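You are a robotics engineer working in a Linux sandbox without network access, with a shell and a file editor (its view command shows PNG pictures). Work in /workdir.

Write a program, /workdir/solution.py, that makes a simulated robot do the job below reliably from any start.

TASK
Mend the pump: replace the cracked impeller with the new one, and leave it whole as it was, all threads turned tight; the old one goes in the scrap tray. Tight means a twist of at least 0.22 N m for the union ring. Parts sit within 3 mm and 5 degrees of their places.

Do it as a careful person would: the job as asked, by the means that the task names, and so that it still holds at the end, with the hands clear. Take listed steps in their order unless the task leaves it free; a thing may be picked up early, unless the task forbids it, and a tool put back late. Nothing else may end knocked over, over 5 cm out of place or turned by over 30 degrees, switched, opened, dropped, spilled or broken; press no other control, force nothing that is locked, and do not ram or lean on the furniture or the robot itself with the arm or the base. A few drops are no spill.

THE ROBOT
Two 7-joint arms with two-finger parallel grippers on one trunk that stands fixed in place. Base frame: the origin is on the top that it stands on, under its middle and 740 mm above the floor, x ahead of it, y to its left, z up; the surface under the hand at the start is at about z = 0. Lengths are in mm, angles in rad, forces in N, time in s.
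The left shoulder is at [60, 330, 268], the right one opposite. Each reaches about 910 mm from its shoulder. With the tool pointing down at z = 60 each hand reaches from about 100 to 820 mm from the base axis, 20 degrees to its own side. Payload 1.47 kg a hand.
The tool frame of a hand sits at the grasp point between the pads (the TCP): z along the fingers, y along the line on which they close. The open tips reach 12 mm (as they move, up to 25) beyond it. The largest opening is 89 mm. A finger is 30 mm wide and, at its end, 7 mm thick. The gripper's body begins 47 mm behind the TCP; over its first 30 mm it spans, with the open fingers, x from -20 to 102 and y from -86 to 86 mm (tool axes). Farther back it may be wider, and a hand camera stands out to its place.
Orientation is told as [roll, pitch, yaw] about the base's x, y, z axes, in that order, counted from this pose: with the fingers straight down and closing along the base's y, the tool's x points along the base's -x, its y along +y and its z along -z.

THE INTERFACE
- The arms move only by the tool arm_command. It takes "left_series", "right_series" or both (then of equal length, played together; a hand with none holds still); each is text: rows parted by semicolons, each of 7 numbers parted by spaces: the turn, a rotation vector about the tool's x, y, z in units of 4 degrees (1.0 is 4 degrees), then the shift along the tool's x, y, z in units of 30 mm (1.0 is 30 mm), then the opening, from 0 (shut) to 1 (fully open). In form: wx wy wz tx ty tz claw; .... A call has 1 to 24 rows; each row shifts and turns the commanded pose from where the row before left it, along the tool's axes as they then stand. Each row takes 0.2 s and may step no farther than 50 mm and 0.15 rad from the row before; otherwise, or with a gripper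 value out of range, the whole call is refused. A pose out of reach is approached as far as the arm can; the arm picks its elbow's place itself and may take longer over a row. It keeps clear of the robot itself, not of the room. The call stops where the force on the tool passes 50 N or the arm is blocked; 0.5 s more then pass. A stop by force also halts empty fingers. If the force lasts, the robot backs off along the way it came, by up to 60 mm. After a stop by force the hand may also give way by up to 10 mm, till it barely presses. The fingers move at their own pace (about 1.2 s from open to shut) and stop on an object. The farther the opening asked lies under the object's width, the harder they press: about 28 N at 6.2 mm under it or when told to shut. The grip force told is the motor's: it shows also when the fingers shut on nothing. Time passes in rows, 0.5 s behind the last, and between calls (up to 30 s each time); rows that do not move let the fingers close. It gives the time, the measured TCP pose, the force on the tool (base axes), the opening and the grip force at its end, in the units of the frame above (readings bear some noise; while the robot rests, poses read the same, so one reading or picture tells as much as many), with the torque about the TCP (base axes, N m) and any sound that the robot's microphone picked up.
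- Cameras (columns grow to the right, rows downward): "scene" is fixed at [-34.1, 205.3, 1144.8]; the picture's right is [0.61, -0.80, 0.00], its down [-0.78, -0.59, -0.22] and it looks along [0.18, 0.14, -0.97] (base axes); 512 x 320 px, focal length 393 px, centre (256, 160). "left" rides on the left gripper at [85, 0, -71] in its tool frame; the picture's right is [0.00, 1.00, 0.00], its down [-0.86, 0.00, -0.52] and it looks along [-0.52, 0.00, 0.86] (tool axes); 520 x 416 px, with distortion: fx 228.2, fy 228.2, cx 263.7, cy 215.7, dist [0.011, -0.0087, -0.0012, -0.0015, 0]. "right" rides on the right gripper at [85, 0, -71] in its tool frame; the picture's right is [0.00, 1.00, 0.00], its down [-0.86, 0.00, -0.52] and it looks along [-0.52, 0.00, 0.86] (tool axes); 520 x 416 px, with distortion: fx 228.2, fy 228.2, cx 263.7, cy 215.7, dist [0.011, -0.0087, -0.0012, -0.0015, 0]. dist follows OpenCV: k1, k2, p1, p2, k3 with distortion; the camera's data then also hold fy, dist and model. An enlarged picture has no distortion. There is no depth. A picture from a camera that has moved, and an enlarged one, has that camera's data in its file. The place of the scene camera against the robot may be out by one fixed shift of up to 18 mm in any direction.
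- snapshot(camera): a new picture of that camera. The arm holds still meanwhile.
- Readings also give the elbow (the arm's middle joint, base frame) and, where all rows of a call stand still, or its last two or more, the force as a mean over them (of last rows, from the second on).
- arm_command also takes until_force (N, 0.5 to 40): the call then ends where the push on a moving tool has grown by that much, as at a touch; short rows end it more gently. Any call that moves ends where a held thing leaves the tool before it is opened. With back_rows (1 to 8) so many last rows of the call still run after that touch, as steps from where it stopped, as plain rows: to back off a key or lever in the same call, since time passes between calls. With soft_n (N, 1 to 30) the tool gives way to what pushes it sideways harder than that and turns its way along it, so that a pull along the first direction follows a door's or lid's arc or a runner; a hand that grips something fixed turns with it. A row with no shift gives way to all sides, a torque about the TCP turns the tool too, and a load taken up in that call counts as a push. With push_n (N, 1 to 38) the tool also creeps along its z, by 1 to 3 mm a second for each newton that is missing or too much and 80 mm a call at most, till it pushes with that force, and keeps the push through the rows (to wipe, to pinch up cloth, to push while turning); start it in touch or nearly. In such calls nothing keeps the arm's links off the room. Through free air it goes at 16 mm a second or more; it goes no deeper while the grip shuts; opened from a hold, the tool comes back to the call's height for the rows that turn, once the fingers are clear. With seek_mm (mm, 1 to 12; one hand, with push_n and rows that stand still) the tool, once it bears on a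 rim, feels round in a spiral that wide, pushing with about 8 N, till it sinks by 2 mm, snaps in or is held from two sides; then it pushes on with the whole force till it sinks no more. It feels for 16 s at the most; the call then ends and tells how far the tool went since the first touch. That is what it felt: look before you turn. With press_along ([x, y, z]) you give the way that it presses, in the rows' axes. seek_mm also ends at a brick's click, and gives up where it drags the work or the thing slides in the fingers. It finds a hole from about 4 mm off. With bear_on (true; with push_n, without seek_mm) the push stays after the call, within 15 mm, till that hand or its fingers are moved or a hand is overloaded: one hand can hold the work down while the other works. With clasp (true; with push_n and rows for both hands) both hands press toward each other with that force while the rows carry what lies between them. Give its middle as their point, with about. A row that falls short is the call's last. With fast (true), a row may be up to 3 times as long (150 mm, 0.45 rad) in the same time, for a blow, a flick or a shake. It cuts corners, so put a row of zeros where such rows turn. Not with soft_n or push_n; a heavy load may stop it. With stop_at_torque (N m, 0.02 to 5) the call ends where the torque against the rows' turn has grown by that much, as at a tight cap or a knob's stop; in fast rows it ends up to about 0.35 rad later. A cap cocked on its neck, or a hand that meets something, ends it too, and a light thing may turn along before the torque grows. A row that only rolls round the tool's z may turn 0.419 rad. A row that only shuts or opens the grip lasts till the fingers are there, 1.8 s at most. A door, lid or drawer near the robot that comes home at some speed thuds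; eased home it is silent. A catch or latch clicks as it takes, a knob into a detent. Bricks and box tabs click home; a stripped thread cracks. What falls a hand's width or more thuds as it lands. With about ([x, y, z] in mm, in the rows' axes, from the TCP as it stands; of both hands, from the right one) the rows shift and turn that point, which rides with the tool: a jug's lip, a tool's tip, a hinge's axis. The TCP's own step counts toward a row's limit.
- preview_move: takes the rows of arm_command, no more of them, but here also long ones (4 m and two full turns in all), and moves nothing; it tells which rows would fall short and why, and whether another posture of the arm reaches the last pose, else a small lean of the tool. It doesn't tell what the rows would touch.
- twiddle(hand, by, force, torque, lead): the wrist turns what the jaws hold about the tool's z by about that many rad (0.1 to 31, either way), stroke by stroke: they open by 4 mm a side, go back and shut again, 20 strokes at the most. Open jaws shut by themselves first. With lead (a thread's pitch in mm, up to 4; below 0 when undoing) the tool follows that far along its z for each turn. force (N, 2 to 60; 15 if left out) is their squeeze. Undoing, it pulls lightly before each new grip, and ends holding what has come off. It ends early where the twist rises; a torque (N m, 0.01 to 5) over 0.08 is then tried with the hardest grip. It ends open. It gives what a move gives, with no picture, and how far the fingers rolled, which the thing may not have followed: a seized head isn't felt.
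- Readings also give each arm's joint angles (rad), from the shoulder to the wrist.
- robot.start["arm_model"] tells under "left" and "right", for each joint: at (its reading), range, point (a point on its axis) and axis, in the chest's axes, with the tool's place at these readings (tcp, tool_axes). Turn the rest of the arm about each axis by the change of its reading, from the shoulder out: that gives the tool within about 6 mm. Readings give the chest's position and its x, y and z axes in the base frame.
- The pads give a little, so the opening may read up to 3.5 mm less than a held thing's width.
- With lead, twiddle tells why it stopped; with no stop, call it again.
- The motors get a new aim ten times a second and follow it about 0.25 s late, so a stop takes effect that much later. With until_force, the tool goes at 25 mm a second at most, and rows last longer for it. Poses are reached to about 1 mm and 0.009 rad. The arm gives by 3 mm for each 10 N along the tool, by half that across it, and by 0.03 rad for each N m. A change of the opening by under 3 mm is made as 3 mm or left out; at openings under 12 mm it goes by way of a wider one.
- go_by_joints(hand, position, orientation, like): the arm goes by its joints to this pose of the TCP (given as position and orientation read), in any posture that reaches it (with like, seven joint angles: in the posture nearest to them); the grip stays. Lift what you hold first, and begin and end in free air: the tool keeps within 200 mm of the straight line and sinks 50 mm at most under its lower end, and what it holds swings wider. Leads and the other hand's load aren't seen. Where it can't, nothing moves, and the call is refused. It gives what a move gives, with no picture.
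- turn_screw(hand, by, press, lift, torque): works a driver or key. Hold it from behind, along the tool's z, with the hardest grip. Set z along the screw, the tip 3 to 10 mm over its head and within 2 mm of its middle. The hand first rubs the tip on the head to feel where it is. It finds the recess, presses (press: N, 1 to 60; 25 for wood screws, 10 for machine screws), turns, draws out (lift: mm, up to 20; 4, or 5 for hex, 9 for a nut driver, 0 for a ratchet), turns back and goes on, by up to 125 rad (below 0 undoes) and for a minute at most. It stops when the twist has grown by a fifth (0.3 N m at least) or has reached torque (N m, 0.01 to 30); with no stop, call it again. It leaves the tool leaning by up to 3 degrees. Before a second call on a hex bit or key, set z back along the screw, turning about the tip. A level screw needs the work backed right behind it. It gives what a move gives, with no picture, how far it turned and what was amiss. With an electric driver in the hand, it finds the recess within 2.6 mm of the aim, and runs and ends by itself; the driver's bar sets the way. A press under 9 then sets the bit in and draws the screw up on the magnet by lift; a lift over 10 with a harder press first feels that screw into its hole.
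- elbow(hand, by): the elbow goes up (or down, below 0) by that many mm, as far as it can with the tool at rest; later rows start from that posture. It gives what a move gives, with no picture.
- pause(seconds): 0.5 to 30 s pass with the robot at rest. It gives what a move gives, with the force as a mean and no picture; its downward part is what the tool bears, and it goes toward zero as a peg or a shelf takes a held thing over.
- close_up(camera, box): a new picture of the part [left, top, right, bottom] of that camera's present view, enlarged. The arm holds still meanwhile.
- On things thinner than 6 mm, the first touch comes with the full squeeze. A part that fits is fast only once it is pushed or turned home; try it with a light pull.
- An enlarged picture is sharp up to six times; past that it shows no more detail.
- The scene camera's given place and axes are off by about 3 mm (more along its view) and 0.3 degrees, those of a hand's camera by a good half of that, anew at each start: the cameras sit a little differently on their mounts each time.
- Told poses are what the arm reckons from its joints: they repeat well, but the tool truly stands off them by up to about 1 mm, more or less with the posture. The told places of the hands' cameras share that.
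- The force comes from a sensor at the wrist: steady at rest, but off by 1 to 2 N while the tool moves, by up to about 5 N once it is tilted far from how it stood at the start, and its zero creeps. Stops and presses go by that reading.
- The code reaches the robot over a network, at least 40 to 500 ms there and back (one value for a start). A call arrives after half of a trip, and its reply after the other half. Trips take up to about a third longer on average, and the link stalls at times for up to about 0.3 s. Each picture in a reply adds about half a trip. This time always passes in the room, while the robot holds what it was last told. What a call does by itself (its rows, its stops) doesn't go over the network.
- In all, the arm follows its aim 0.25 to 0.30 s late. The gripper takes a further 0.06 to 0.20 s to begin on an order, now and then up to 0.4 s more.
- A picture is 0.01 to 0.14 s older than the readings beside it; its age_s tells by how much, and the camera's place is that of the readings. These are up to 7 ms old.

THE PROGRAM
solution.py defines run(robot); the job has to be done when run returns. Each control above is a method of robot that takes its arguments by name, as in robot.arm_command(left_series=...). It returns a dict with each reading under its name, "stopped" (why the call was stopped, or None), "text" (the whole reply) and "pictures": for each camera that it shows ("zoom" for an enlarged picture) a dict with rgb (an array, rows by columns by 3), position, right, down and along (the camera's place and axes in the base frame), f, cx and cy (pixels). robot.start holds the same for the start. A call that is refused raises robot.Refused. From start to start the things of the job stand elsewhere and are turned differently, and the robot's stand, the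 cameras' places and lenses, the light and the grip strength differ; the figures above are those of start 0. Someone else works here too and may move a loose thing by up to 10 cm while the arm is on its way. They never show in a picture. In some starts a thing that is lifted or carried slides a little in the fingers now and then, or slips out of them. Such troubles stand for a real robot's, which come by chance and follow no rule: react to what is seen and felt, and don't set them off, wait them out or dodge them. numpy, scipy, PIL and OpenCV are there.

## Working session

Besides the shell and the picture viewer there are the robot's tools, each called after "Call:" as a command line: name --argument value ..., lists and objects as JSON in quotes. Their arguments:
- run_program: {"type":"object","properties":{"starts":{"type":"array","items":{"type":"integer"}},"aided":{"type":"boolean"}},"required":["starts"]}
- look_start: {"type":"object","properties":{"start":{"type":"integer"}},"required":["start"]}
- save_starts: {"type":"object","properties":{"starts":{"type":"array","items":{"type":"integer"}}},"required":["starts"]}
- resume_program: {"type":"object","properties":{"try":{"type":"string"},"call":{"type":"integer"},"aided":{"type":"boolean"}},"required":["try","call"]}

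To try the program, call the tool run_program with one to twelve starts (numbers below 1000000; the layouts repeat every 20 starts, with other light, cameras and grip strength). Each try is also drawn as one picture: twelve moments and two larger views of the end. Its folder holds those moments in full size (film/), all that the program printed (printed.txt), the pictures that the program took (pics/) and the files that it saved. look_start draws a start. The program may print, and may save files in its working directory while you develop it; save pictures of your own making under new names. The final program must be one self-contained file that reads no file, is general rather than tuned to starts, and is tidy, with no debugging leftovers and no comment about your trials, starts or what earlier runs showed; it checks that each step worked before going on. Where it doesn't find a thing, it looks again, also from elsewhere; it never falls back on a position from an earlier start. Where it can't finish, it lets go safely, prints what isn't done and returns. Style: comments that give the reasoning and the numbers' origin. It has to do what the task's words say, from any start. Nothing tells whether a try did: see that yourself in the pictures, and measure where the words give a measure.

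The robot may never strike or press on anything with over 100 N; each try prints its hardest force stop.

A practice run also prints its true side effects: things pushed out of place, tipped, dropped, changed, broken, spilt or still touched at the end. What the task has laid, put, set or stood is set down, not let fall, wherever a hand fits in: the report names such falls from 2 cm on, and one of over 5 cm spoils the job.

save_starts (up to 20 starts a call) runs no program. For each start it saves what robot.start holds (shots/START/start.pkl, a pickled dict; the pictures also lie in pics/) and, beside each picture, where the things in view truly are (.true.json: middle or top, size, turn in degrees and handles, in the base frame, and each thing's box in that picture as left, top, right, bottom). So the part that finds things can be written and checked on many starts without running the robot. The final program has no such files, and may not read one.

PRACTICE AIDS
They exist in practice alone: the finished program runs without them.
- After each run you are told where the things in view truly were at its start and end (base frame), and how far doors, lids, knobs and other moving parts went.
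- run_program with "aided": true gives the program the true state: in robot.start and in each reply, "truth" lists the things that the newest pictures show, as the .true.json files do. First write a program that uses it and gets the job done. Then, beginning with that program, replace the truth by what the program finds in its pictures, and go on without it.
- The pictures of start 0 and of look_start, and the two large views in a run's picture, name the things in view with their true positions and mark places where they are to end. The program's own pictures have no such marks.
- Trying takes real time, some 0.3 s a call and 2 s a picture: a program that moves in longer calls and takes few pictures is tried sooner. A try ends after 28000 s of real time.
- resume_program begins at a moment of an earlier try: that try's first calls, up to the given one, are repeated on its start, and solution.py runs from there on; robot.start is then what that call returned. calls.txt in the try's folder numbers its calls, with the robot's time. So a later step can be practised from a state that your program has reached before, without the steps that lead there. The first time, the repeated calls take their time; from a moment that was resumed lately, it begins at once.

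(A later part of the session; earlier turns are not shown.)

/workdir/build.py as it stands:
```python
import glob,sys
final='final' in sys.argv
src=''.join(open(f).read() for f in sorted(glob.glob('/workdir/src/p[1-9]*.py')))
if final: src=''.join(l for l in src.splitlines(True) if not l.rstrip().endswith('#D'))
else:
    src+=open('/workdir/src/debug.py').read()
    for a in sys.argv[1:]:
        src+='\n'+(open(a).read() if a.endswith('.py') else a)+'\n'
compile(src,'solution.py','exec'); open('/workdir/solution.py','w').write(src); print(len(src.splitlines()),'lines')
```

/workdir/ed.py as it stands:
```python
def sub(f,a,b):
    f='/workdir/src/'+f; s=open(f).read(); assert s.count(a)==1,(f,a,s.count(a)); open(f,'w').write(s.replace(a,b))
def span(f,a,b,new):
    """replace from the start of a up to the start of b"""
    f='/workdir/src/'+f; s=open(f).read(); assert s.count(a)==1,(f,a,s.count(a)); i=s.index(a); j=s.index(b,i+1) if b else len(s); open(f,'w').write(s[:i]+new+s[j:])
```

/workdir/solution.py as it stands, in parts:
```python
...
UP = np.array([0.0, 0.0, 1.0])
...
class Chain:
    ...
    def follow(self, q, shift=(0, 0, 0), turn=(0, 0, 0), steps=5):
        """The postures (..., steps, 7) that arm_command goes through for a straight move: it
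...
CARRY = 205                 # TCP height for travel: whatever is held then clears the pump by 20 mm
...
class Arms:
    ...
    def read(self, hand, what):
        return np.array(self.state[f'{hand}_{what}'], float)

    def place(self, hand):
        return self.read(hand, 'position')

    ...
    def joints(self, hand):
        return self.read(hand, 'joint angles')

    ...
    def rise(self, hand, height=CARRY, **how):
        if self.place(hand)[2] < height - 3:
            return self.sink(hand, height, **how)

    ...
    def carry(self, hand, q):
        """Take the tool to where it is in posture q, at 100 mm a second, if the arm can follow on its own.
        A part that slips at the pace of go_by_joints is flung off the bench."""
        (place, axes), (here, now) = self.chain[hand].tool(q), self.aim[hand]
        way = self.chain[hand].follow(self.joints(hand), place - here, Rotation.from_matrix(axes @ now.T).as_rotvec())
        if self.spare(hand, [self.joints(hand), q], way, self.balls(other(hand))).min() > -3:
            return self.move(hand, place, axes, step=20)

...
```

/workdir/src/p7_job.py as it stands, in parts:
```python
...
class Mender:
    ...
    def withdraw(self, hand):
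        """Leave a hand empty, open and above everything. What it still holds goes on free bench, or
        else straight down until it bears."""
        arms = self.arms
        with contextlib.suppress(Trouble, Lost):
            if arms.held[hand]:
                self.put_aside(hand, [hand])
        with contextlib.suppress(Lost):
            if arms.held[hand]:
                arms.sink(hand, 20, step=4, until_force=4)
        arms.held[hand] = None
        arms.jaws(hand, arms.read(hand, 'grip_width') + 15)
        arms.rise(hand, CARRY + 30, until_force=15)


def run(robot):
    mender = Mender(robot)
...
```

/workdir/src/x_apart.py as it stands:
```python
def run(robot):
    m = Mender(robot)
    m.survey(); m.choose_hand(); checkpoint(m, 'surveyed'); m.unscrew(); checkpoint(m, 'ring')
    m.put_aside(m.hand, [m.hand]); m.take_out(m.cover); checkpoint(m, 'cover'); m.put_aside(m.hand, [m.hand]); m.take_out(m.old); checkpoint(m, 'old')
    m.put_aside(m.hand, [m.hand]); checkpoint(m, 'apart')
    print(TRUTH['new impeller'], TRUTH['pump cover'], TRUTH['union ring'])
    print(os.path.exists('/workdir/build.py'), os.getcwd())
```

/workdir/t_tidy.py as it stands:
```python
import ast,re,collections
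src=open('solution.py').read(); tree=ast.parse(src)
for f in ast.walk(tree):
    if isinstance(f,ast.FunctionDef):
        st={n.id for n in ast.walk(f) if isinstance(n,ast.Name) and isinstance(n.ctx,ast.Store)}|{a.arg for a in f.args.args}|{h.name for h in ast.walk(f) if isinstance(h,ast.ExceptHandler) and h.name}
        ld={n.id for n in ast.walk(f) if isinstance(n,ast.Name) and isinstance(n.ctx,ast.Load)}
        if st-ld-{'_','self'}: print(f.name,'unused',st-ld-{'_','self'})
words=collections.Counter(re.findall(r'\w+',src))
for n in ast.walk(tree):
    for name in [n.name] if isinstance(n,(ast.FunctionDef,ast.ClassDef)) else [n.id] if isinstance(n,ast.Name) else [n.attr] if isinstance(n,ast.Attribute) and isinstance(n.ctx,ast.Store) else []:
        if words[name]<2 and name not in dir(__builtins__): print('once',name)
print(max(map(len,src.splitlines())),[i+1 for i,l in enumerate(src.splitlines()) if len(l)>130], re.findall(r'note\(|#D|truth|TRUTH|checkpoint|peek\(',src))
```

```bash
cd /workdir && python - <<'E'
from ed import *
sub('p7_job.py',"""        arms.rise(hand, CARRY + 30, until_force=15)
""","""        arms.rise(hand, CARRY + 30, until_force=15)
        if arms.room and arms.place(hand)[2] < CARRY + 60:      # on to a hand's width over the pump, if the arm has room
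            arms.carry(hand, arms.chain[hand].follow(arms.joints(hand), 60 * UP)[-1])
""")
s=open('build.py').read()
if 're.sub' not in s:
    s=s.replace("import glob,sys","import glob,sys,re").replace("compile(src,","src=re.sub(r'\\n{4,}','\\n\\n\\n',src)\ncompile(src,")
    open('build.py','w').write(s)
E
python build.py final && python t_tidy.py && diff final_v3.py solution.py; cp solution.py final_v4.py; python -m pyflakes solution.py 2>&1 | head -3
```

```text
1640 lines
once run
129 [] []
188,189d187
< 
< 
1625a1624,1625
>         if arms.room and arms.place(hand)[2] < CARRY + 60:      # on to a hand's width over the pump, if the arm has room
>             arms.carry(hand, arms.chain[hand].follow(arms.joints(hand), 60 * UP)[-1])
python3.13: No module named pyflakes
```

Call:
run_program --starts '[150,151,152,153,154,155,156,157,158,159]'

```text
start 150: the program ran to its end; ended at 536 s after 327 calls; force stops 0; side effects: none; picture: runs/063_start150/film.png
truly, at the start (base frame, mm): new impeller middle [441.0, 156.0, 24.0], turned 7.0 degrees; pump cover middle [340.0, 100.0, 133.0], turned -90.0 degrees; union ring middle [340.0, 100.0, 111.0], turned -90.0 degrees; scrap top [55.0, 560.0, 4.0], turned -91.0 degrees; leaflet middle [627.0, -114.0, 133.0], turned -93.0 degrees
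truly, at the end (base frame, mm): pump cover middle [340.0, 101.0, 133.0], turned -90.0 degrees; union ring middle [340.0, 100.0, 111.0], turned -89.0 degrees; cracked impeller middle [58.0, 560.0, 28.0], turned -1.0 degrees; scrap top [55.0, 560.0, 4.0], turned -91.0 degrees; leaflet middle [627.0, -114.0, 133.0], turned -93.0 degrees
The pump is mended and the cracked impeller is in the scrap tray.

start 151: the program ran to its end; ended at 634 s after 378 calls; force stops 0; side effects: none; picture: runs/063_start151/film.png
truly, at the start (base frame, mm): new impeller middle [290.0, -103.0, 24.0], turned -141.0 degrees; pump cover middle [290.0, 150.0, 133.0], turned -90.0 degrees; union ring middle [290.0, 150.0, 111.0], turned -90.0 degrees; scrap top [5.0, 610.0, 4.0], turned -91.0 degrees; leaflet middle [533.0, -106.0, 133.0], turned -88.0 degrees
truly, at the end (base frame, mm): new impeller middle [290.0, 150.0, 102.0], turned 95.0 degrees; pump cover middle [290.0, 149.0, 133.0], turned -90.0 degrees; union ring middle [290.0, 150.0, 111.0], turned -90.0 degrees; cracked impeller middle [9.0, 617.0, 28.0], turned 0.0 degrees; scrap top [5.0, 610.0, 4.0], turned -91.0 degrees; leaflet middle [533.0, -106.0, 133.0], turned -88.0 degrees
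The new impeller has slipped out of the fingers.
The pump is mended and the cracked impeller is in the scrap tray.

start 152: the program ran to its end; ended at 622 s after 398 calls; force stops 0; side effects: none; picture: runs/063_start152/film.png
truly, at the start (base frame, mm): new impeller middle [313.0, 430.0, 24.0], turned -3.0 degrees; pump cover middle [160.0, 200.0, 133.0], turned 90.0 degrees; union ring middle [160.0, 200.0, 111.0], turned 90.0 degrees; scrap top [445.0, -260.0, 4.0], turned 89.0 degrees
truly, at the end (base frame, mm): new impeller middle [160.0, 200.0, 102.0], turned -60.0 degrees; pump cover middle [159.0, 200.0, 133.0], turned 90.0 degrees; union ring middle [160.0, 200.0, 111.0], turned 100.0 degrees; cracked impeller middle [445.0, -262.0, 28.0], turned 66.0 degrees; scrap top [445.0, -260.0, 4.0], turned 89.0 degrees; leaflet middle [-144.0, 425.0, 133.0], turned 94.0 degrees
The cracked impeller has slipped out of the fingers.
The pump is mended and the cracked impeller is in the scrap tray.

start 153: the program ran to its end; ended at 489 s after 320 calls; force stops 0; side effects: none; picture: runs/063_start153/film.png
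truly, at the start (base frame, mm): pump cover middle [113.0, -99.0, 133.0], turned 135.0 degrees; union ring middle [113.0, -99.0, 111.0], turned 135.0 degrees; scrap top [640.0, -222.0, 4.0], turned 134.0 degrees
truly, at the end (base frame, mm): new impeller middle [113.0, -99.0, 102.0], turned -50.0 degrees; pump cover middle [113.0, -98.0, 133.0], turned 131.0 degrees; union ring middle [113.0, -99.0, 111.0], turned 129.0 degrees; cracked impeller middle [644.0, -223.0, 28.0], turned 57.0 degrees; scrap top [640.0, -222.0, 4.0], turned 134.0 degrees; leaflet middle [-183.0, -96.0, 133.0], turned 139.0 degrees
The pump is mended and the cracked impeller is in the scrap tray.

start 154: the program ran to its end; ended at 527 s after 325 calls; force stops 0; side effects: none; picture: runs/063_start154/film.png
truly, at the start (base frame, mm): new impeller middle [222.0, 108.0, 24.0], turned -2.0 degrees; pump cover middle [290.0, 50.0, 133.0], turned -90.0 degrees; union ring middle [290.0, 50.0, 111.0], turned -90.0 degrees; scrap top [5.0, 510.0, 4.0], turned -91.0 degrees; leaflet middle [502.0, -109.0, 133.0], turned -90.0 degrees
truly, at the end (base frame, mm): pump cover middle [290.0, 50.0, 133.0], turned -90.0 degrees; union ring middle [290.0, 50.0, 111.0], turned -98.0 degrees; cracked impeller middle [-1.0, 537.0, 28.0], turned 26.0 degrees; scrap top [5.0, 510.0, 4.0], turned -91.0 degrees; leaflet middle [502.0, -109.0, 133.0], turned -90.0 degrees
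The pump is mended and the cracked impeller is in the scrap tray.

start 155: the program ran to its end; ended at 661 s after 347 calls; force stops 0; side effects: none; picture: runs/063_start155/film.png
truly, at the start (base frame, mm): new impeller middle [186.0, -143.0, 24.0], turned -148.0 degrees; pump cover middle [113.0, -170.0, 133.0], turned 135.0 degrees; union ring middle [113.0, -170.0, 111.0], turned 135.0 degrees; scrap top [640.0, -293.0, 4.0], turned 134.0 degrees
truly, at the end (base frame, mm): new impeller middle [113.0, -170.0, 102.0], turned -43.0 degrees; pump cover middle [113.0, -170.0, 133.0], turned 135.0 degrees; union ring middle [113.0, -170.0, 111.0], turned 131.0 degrees; cracked impeller middle [646.0, -294.0, 28.0], turned 81.0 degrees; scrap top [640.0, -293.0, 4.0], turned 134.0 degrees; leaflet middle [-233.0, -216.0, 133.0], turned 124.0 degrees
The pump is mended and the cracked impeller is in the scrap tray.

start 156: the program ran to its end; ended at 535 s after 339 calls; force stops 0; side effects: none; picture: runs/063_start156/film.png
truly, at the start (base frame, mm): new impeller middle [228.0, -160.0, 24.0], turned 52.0 degrees; pump cover middle [340.0, 100.0, 133.0], turned -90.0 degrees; union ring middle [340.0, 100.0, 111.0], turned -90.0 degrees; leaflet middle [630.0, -176.0, 133.0], turned -88.0 degrees
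truly, at the end (base frame, mm): new impeller middle [340.0, 100.0, 102.0], turned 81.0 degrees; pump cover middle [341.0, 100.0, 133.0], turned -90.0 degrees; union ring middle [340.0, 100.0, 111.0], turned -92.0 degrees; cracked impeller middle [59.0, 565.0, 28.0], turned -17.0 degrees; scrap top [55.0, 560.0, 4.0], turned -91.0 degrees; leaflet middle [630.0, -176.0, 133.0], turned -88.0 degrees
The pump is mended and the cracked impeller is in the scrap tray.

start 157: the program ran to its end; ended at 565 s after 322 calls; force stops 0; side effects: none; picture: runs/063_start157/film.png
truly, at the start (base frame, mm): new impeller middle [336.0, -45.0, 24.0], turned 46.0 degrees; pump cover middle [340.0, 50.0, 133.0], turned -90.0 degrees; union ring middle [340.0, 50.0, 111.0], turned -90.0 degrees; scrap top [55.0, 510.0, 4.0], turned -91.0 degrees; leaflet middle [576.0, -76.0, 133.0], turned -88.0 degrees
truly, at the end (base frame, mm): pump cover middle [340.0, 50.0, 133.0], turned -90.0 degrees; union ring middle [340.0, 50.0, 111.0], turned -91.0 degrees; cracked impeller middle [50.0, 538.0, 28.0], turned -13.0 degrees; scrap top [55.0, 510.0, 4.0], turned -91.0 degrees; leaflet middle [576.0, -76.0, 133.0], turned -88.0 degrees
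The pump is mended and the cracked impeller is in the scrap tray.

start 158: the program ran to its end; ended at 549 s after 351 calls; force stops 0; side effects: none; picture: runs/063_start158/film.png
truly, at the start (base frame, mm): new impeller middle [404.0, -38.0, 24.0], turned -24.0 degrees; pump cover middle [340.0, 50.0, 133.0], turned -90.0 degrees; union ring middle [340.0, 50.0, 111.0], turned -90.0 degrees; leaflet middle [574.0, -46.0, 133.0], turned -84.0 degrees
truly, at the end (base frame, mm): new impeller middle [340.0, 50.0, 102.0], turned 21.0 degrees; pump cover middle [340.0, 51.0, 133.0], turned -72.0 degrees; union ring middle [340.0, 50.0, 111.0], turned -89.0 degrees; cracked impeller middle [48.0, 535.0, 28.0], turned 90.0 degrees; scrap top [55.0, 510.0, 4.0], turned -91.0 degrees; leaflet middle [574.0, -46.0, 133.0], turned -84.0 degrees
The pump is mended and the cracked impeller is in the scrap tray.

start 159: the program ran to its end; ended at 587 s after 324 calls; force stops 0; side effects: none; picture: runs/063_start159/film.png
truly, at the start (base frame, mm): new impeller middle [270.0, 135.0, 24.0], turned -173.0 degrees; pump cover middle [340.0, 100.0, 133.0], turned -90.0 degrees; union ring middle [340.0, 100.0, 111.0], turned -90.0 degrees; scrap top [55.0, 560.0, 4.0], turned -91.0 degrees; leaflet middle [572.0, -10.0, 133.0], turned -100.0 degrees
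truly, at the end (base frame, mm): pump cover middle [340.0, 100.0, 133.0], turned -91.0 degrees; union ring middle [340.0, 100.0, 111.0], turned -91.0 degrees; cracked impeller middle [55.0, 560.0, 28.0], turned -28.0 degrees; scrap top [55.0, 560.0, 4.0], turned -91.0 degrees; leaflet middle [572.0, -10.0, 133.0], turned -100.0 degrees
The pump is mended and the cracked impeller is in the scrap tray.
```

Call:
run_program --starts '[160,161,162,163,164,165,166,167,168,169]'

```text
start 160: the program ran to its end; ended at 571 s after 316 calls; force stops 0; side effects: none; picture: runs/064_start160/film.png
truly, at the start (base frame, mm): new impeller middle [235.0, 33.0, 24.0], turned -63.0 degrees; pump cover middle [340.0, 150.0, 133.0], turned -90.0 degrees; union ring middle [340.0, 150.0, 111.0], turned -90.0 degrees; scrap top [55.0, 610.0, 4.0], turned -91.0 degrees; leaflet middle [601.0, 59.0, 133.0], turned -108.0 degrees
truly, at the end (base frame, mm): pump cover middle [339.0, 150.0, 133.0], turned -92.0 degrees; union ring middle [340.0, 150.0, 111.0], turned -99.0 degrees; cracked impeller middle [53.0, 617.0, 28.0], turned 14.0 degrees; scrap top [55.0, 610.0, 4.0], turned -91.0 degrees; leaflet middle [601.0, 59.0, 133.0], turned -108.0 degrees
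The pump is mended and the cracked impeller is in the scrap tray.

start 161: the program ran to its end; ended at 495 s after 313 calls; force stops 0; side effects: none; picture: runs/064_start161/film.png
truly, at the start (base frame, mm): new impeller middle [105.0, 12.0, 24.0], turned 66.0 degrees; pump cover middle [113.0, -99.0, 133.0], turned 135.0 degrees; union ring middle [113.0, -99.0, 111.0], turned 135.0 degrees; scrap top [640.0, -222.0, 4.0], turned 134.0 degrees
truly, at the end (base frame, mm): new impeller middle [113.0, -99.0, 102.0], turned 126.0 degrees; pump cover middle [113.0, -99.0, 133.0], turned 135.0 degrees; union ring middle [113.0, -99.0, 111.0], turned 154.0 degrees; cracked impeller middle [645.0, -221.0, 28.0], turned 73.0 degrees; scrap top [640.0, -222.0, 4.0], turned 134.0 degrees; leaflet middle [-236.0, -93.0, 133.0], turned 120.0 degrees
The pump is mended and the cracked impeller is in the scrap tray.

start 162: the program ran to its end; ended at 672 s after 357 calls; force stops 0; side effects: none; picture: runs/064_start162/film.png
truly, at the start (base frame, mm): new impeller middle [163.0, 258.0, 24.0], turned -104.0 degrees; pump cover middle [110.0, 150.0, 133.0], turned 90.0 degrees; union ring middle [110.0, 150.0, 111.0], turned 90.0 degrees; scrap top [395.0, -310.0, 4.0], turned 89.0 degrees
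truly, at the end (base frame, mm): new impeller middle [110.0, 150.0, 102.0], turned -41.0 degrees; pump cover middle [110.0, 150.0, 133.0], turned 96.0 degrees; union ring middle [110.0, 150.0, 111.0], turned 95.0 degrees; cracked impeller middle [393.0, -310.0, 28.0], turned -7.0 degrees; scrap top [395.0, -310.0, 4.0], turned 89.0 degrees; leaflet middle [-146.0, 346.0, 133.0], turned 101.0 degrees
The pump is mended and the cracked impeller is in the scrap tray.

start 163: the program ran to its end; ended at 691 s after 383 calls; force stops 0; side effects: none; picture: runs/064_start163/film.png
truly, at the start (base frame, mm): new impeller middle [394.0, -24.0, 24.0], turned 93.0 degrees; pump cover middle [340.0, 100.0, 133.0], turned -90.0 degrees; union ring middle [340.0, 100.0, 111.0], turned -90.0 degrees; scrap top [55.0, 560.0, 4.0], turned -91.0 degrees; leaflet middle [630.0, -79.0, 133.0], turned -86.0 degrees
truly, at the end (base frame, mm): new impeller middle [340.0, 100.0, 102.0], turned 117.0 degrees; pump cover middle [340.0, 100.0, 133.0], turned -135.0 degrees; union ring middle [340.0, 100.0, 111.0], turned -92.0 degrees; cracked impeller middle [59.0, 562.0, 28.0], turned -30.0 degrees; scrap top [55.0, 560.0, 4.0], turned -91.0 degrees; leaflet middle [630.0, -79.0, 133.0], turned -86.0 degrees
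The cover has slipped out of the fingers.
The pump is mended and the cracked impeller is in the scrap tray.

start 164: the program ran to its end; ended at 640 s after 388 calls; force stops 0; side effects: none; picture: runs/064_start164/film.png
truly, at the start (base frame, mm): new impeller middle [172.0, 267.0, 24.0], turned 60.0 degrees; pump cover middle [260.0, 300.0, 133.0], turned 90.0 degrees; union ring middle [260.0, 300.0, 111.0], turned 90.0 degrees; scrap top [545.0, -160.0, 4.0], turned 89.0 degrees; scrap tray middle [545.0, -160.0, 12.0], turned 89.0 degrees
truly, at the end (base frame, mm): new impeller middle [260.0, 300.0, 102.0], turned 105.0 degrees; pump cover middle [260.0, 300.0, 133.0], turned 105.0 degrees; union ring middle [260.0, 300.0, 111.0], turned 82.0 degrees; cracked impeller middle [546.0, -166.0, 28.0], turned 11.0 degrees; scrap top [545.0, -160.0, 4.0], turned 89.0 degrees; leaflet middle [60.0, 633.0, 133.0], turned 88.0 degrees
The pump is mended and the cracked impeller is in the scrap tray.

start 165: the program ran to its end; ended at 487 s after 315 calls; force stops 0; side effects: none; picture: runs/064_start165/film.png
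truly, at the start (base frame, mm): new impeller middle [363.0, -20.0, 24.0], turned 130.0 degrees; pump cover middle [340.0, 100.0, 133.0], turned -90.0 degrees; union ring middle [340.0, 100.0, 111.0], turned -90.0 degrees; scrap top [55.0, 560.0, 4.0], turned -91.0 degrees; leaflet middle [558.0, -187.0, 133.0], turned -90.0 degrees
truly, at the end (base frame, mm): pump cover middle [341.0, 100.0, 133.0], turned -90.0 degrees; union ring middle [340.0, 100.0, 111.0], turned -91.0 degrees; cracked impeller middle [57.0, 563.0, 28.0], turned -15.0 degrees; scrap top [55.0, 560.0, 4.0], turned -91.0 degrees; leaflet middle [558.0, -187.0, 133.0], turned -90.0 degrees
The pump is mended and the cracked impeller is in the scrap tray.

start 166: the program ran to its end; ended at 473 s after 312 calls; force stops 0; side effects: none; picture: runs/064_start166/film.png
truly, at the start (base frame, mm): new impeller middle [66.0, 67.0, 24.0], turned -27.0 degrees; pump cover middle [113.0, -99.0, 133.0], turned 135.0 degrees; union ring middle [113.0, -99.0, 111.0], turned 135.0 degrees; scrap top [640.0, -222.0, 4.0], turned 134.0 degrees
truly, at the end (base frame, mm): new impeller middle [113.0, -99.0, 102.0], turned -26.0 degrees; pump cover middle [113.0, -99.0, 133.0], turned 136.0 degrees; union ring middle [113.0, -99.0, 111.0], turned 135.0 degrees; cracked impeller middle [646.0, -222.0, 28.0], turned 60.0 degrees; scrap top [640.0, -222.0, 4.0], turned 134.0 degrees; leaflet middle [-261.0, -65.0, 133.0], turned 123.0 degrees
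The pump is mended and the cracked impeller is in the scrap tray.

start 167: the program ran to its end; ended at 486 s after 313 calls; force stops 0; side effects: none; picture: runs/064_start167/film.png
truly, at the start (base frame, mm): new impeller middle [140.0, -76.0, 24.0], turned -44.0 degrees; pump cover middle [290.0, 50.0, 133.0], turned -90.0 degrees; union ring middle [290.0, 50.0, 111.0], turned -90.0 degrees; scrap top [5.0, 510.0, 4.0], turned -91.0 degrees; leaflet middle [535.0, -128.0, 133.0], turned -105.0 degrees
truly, at the end (base frame, mm): pump cover middle [290.0, 49.0, 133.0], turned -90.0 degrees; union ring middle [290.0, 50.0, 111.0], turned -93.0 degrees; cracked impeller middle [-1.0, 536.0, 28.0], turned -17.0 degrees; scrap top [5.0, 510.0, 4.0], turned -91.0 degrees; leaflet middle [535.0, -128.0, 133.0], turned -105.0 degrees
The pump is mended and the cracked impeller is in the scrap tray.

start 168: the program ran to its end; ended at 638 s after 376 calls; force stops 0; side effects: none; picture: runs/064_start168/film.png
truly, at the start (base frame, mm): new impeller middle [138.0, 224.0, 24.0], turned -130.0 degrees; pump cover middle [10.0, 150.0, 133.0], turned 90.0 degrees; union ring middle [10.0, 150.0, 111.0], turned 90.0 degrees; scrap top [295.0, -310.0, 4.0], turned 89.0 degrees
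truly, at the end (base frame, mm): pump cover middle [10.0, 150.0, 133.0], turned 90.0 degrees; union ring middle [10.0, 150.0, 111.0], turned 84.0 degrees; cracked impeller middle [294.0, -308.0, 28.0], turned -15.0 degrees; scrap top [295.0, -310.0, 4.0], turned 89.0 degrees; leaflet middle [-223.0, 332.0, 133.0], turned 108.0 degrees
The pump is mended and the cracked impeller is in the scrap tray.

start 169: the program ran to its end; ended at 934 s after 521 calls; force stops 0; side effects: none; picture: runs/064_start169/film.png
truly, at the start (base frame, mm): new impeller middle [235.0, -154.0, 24.0], turned -92.0 degrees; pump cover middle [290.0, 50.0, 133.0], turned -90.0 degrees; union ring middle [290.0, 50.0, 111.0], turned -90.0 degrees; scrap top [5.0, 510.0, 4.0], turned -91.0 degrees; leaflet middle [473.0, -163.0, 133.0], turned -96.0 degrees
truly, at the end (base frame, mm): pump cover middle [290.0, 50.0, 133.0], turned -90.0 degrees; union ring middle [290.0, 50.0, 111.0], turned -78.0 degrees; cracked impeller middle [6.0, 536.0, 28.0], turned -101.0 degrees; scrap top [5.0, 510.0, 4.0], turned -91.0 degrees; leaflet middle [473.0, -163.0, 133.0], turned -96.0 degrees
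The cracked impeller has slipped out of the fingers.
The cracked impeller has slipped out of the fingers.
The cracked impeller has slipped out of the fingers.
The cracked impeller has slipped out of the fingers.
The pump is mended and the cracked impeller is in the scrap tray.
```

```bash
cd /workdir && cmp solution.py runs/064_start169/solution.py && cmp solution.py runs/063_start150/solution.py && echo same; grep -n -i "truth\|aided\|trial\|practice\|#D\|open(\|pickle\|sleep\|layout\|start [0-9]" solution.py; grep -c slipped runs/06[34]_*/printed.txt | grep -v ":0"; grep -L "is mended" runs/06[34]_*/printed.txt
```

```text
same
runs/063_start151/printed.txt:1
runs/063_start152/printed.txt:1
runs/064_start163/printed.txt:1
runs/064_start169/printed.txt:4
```

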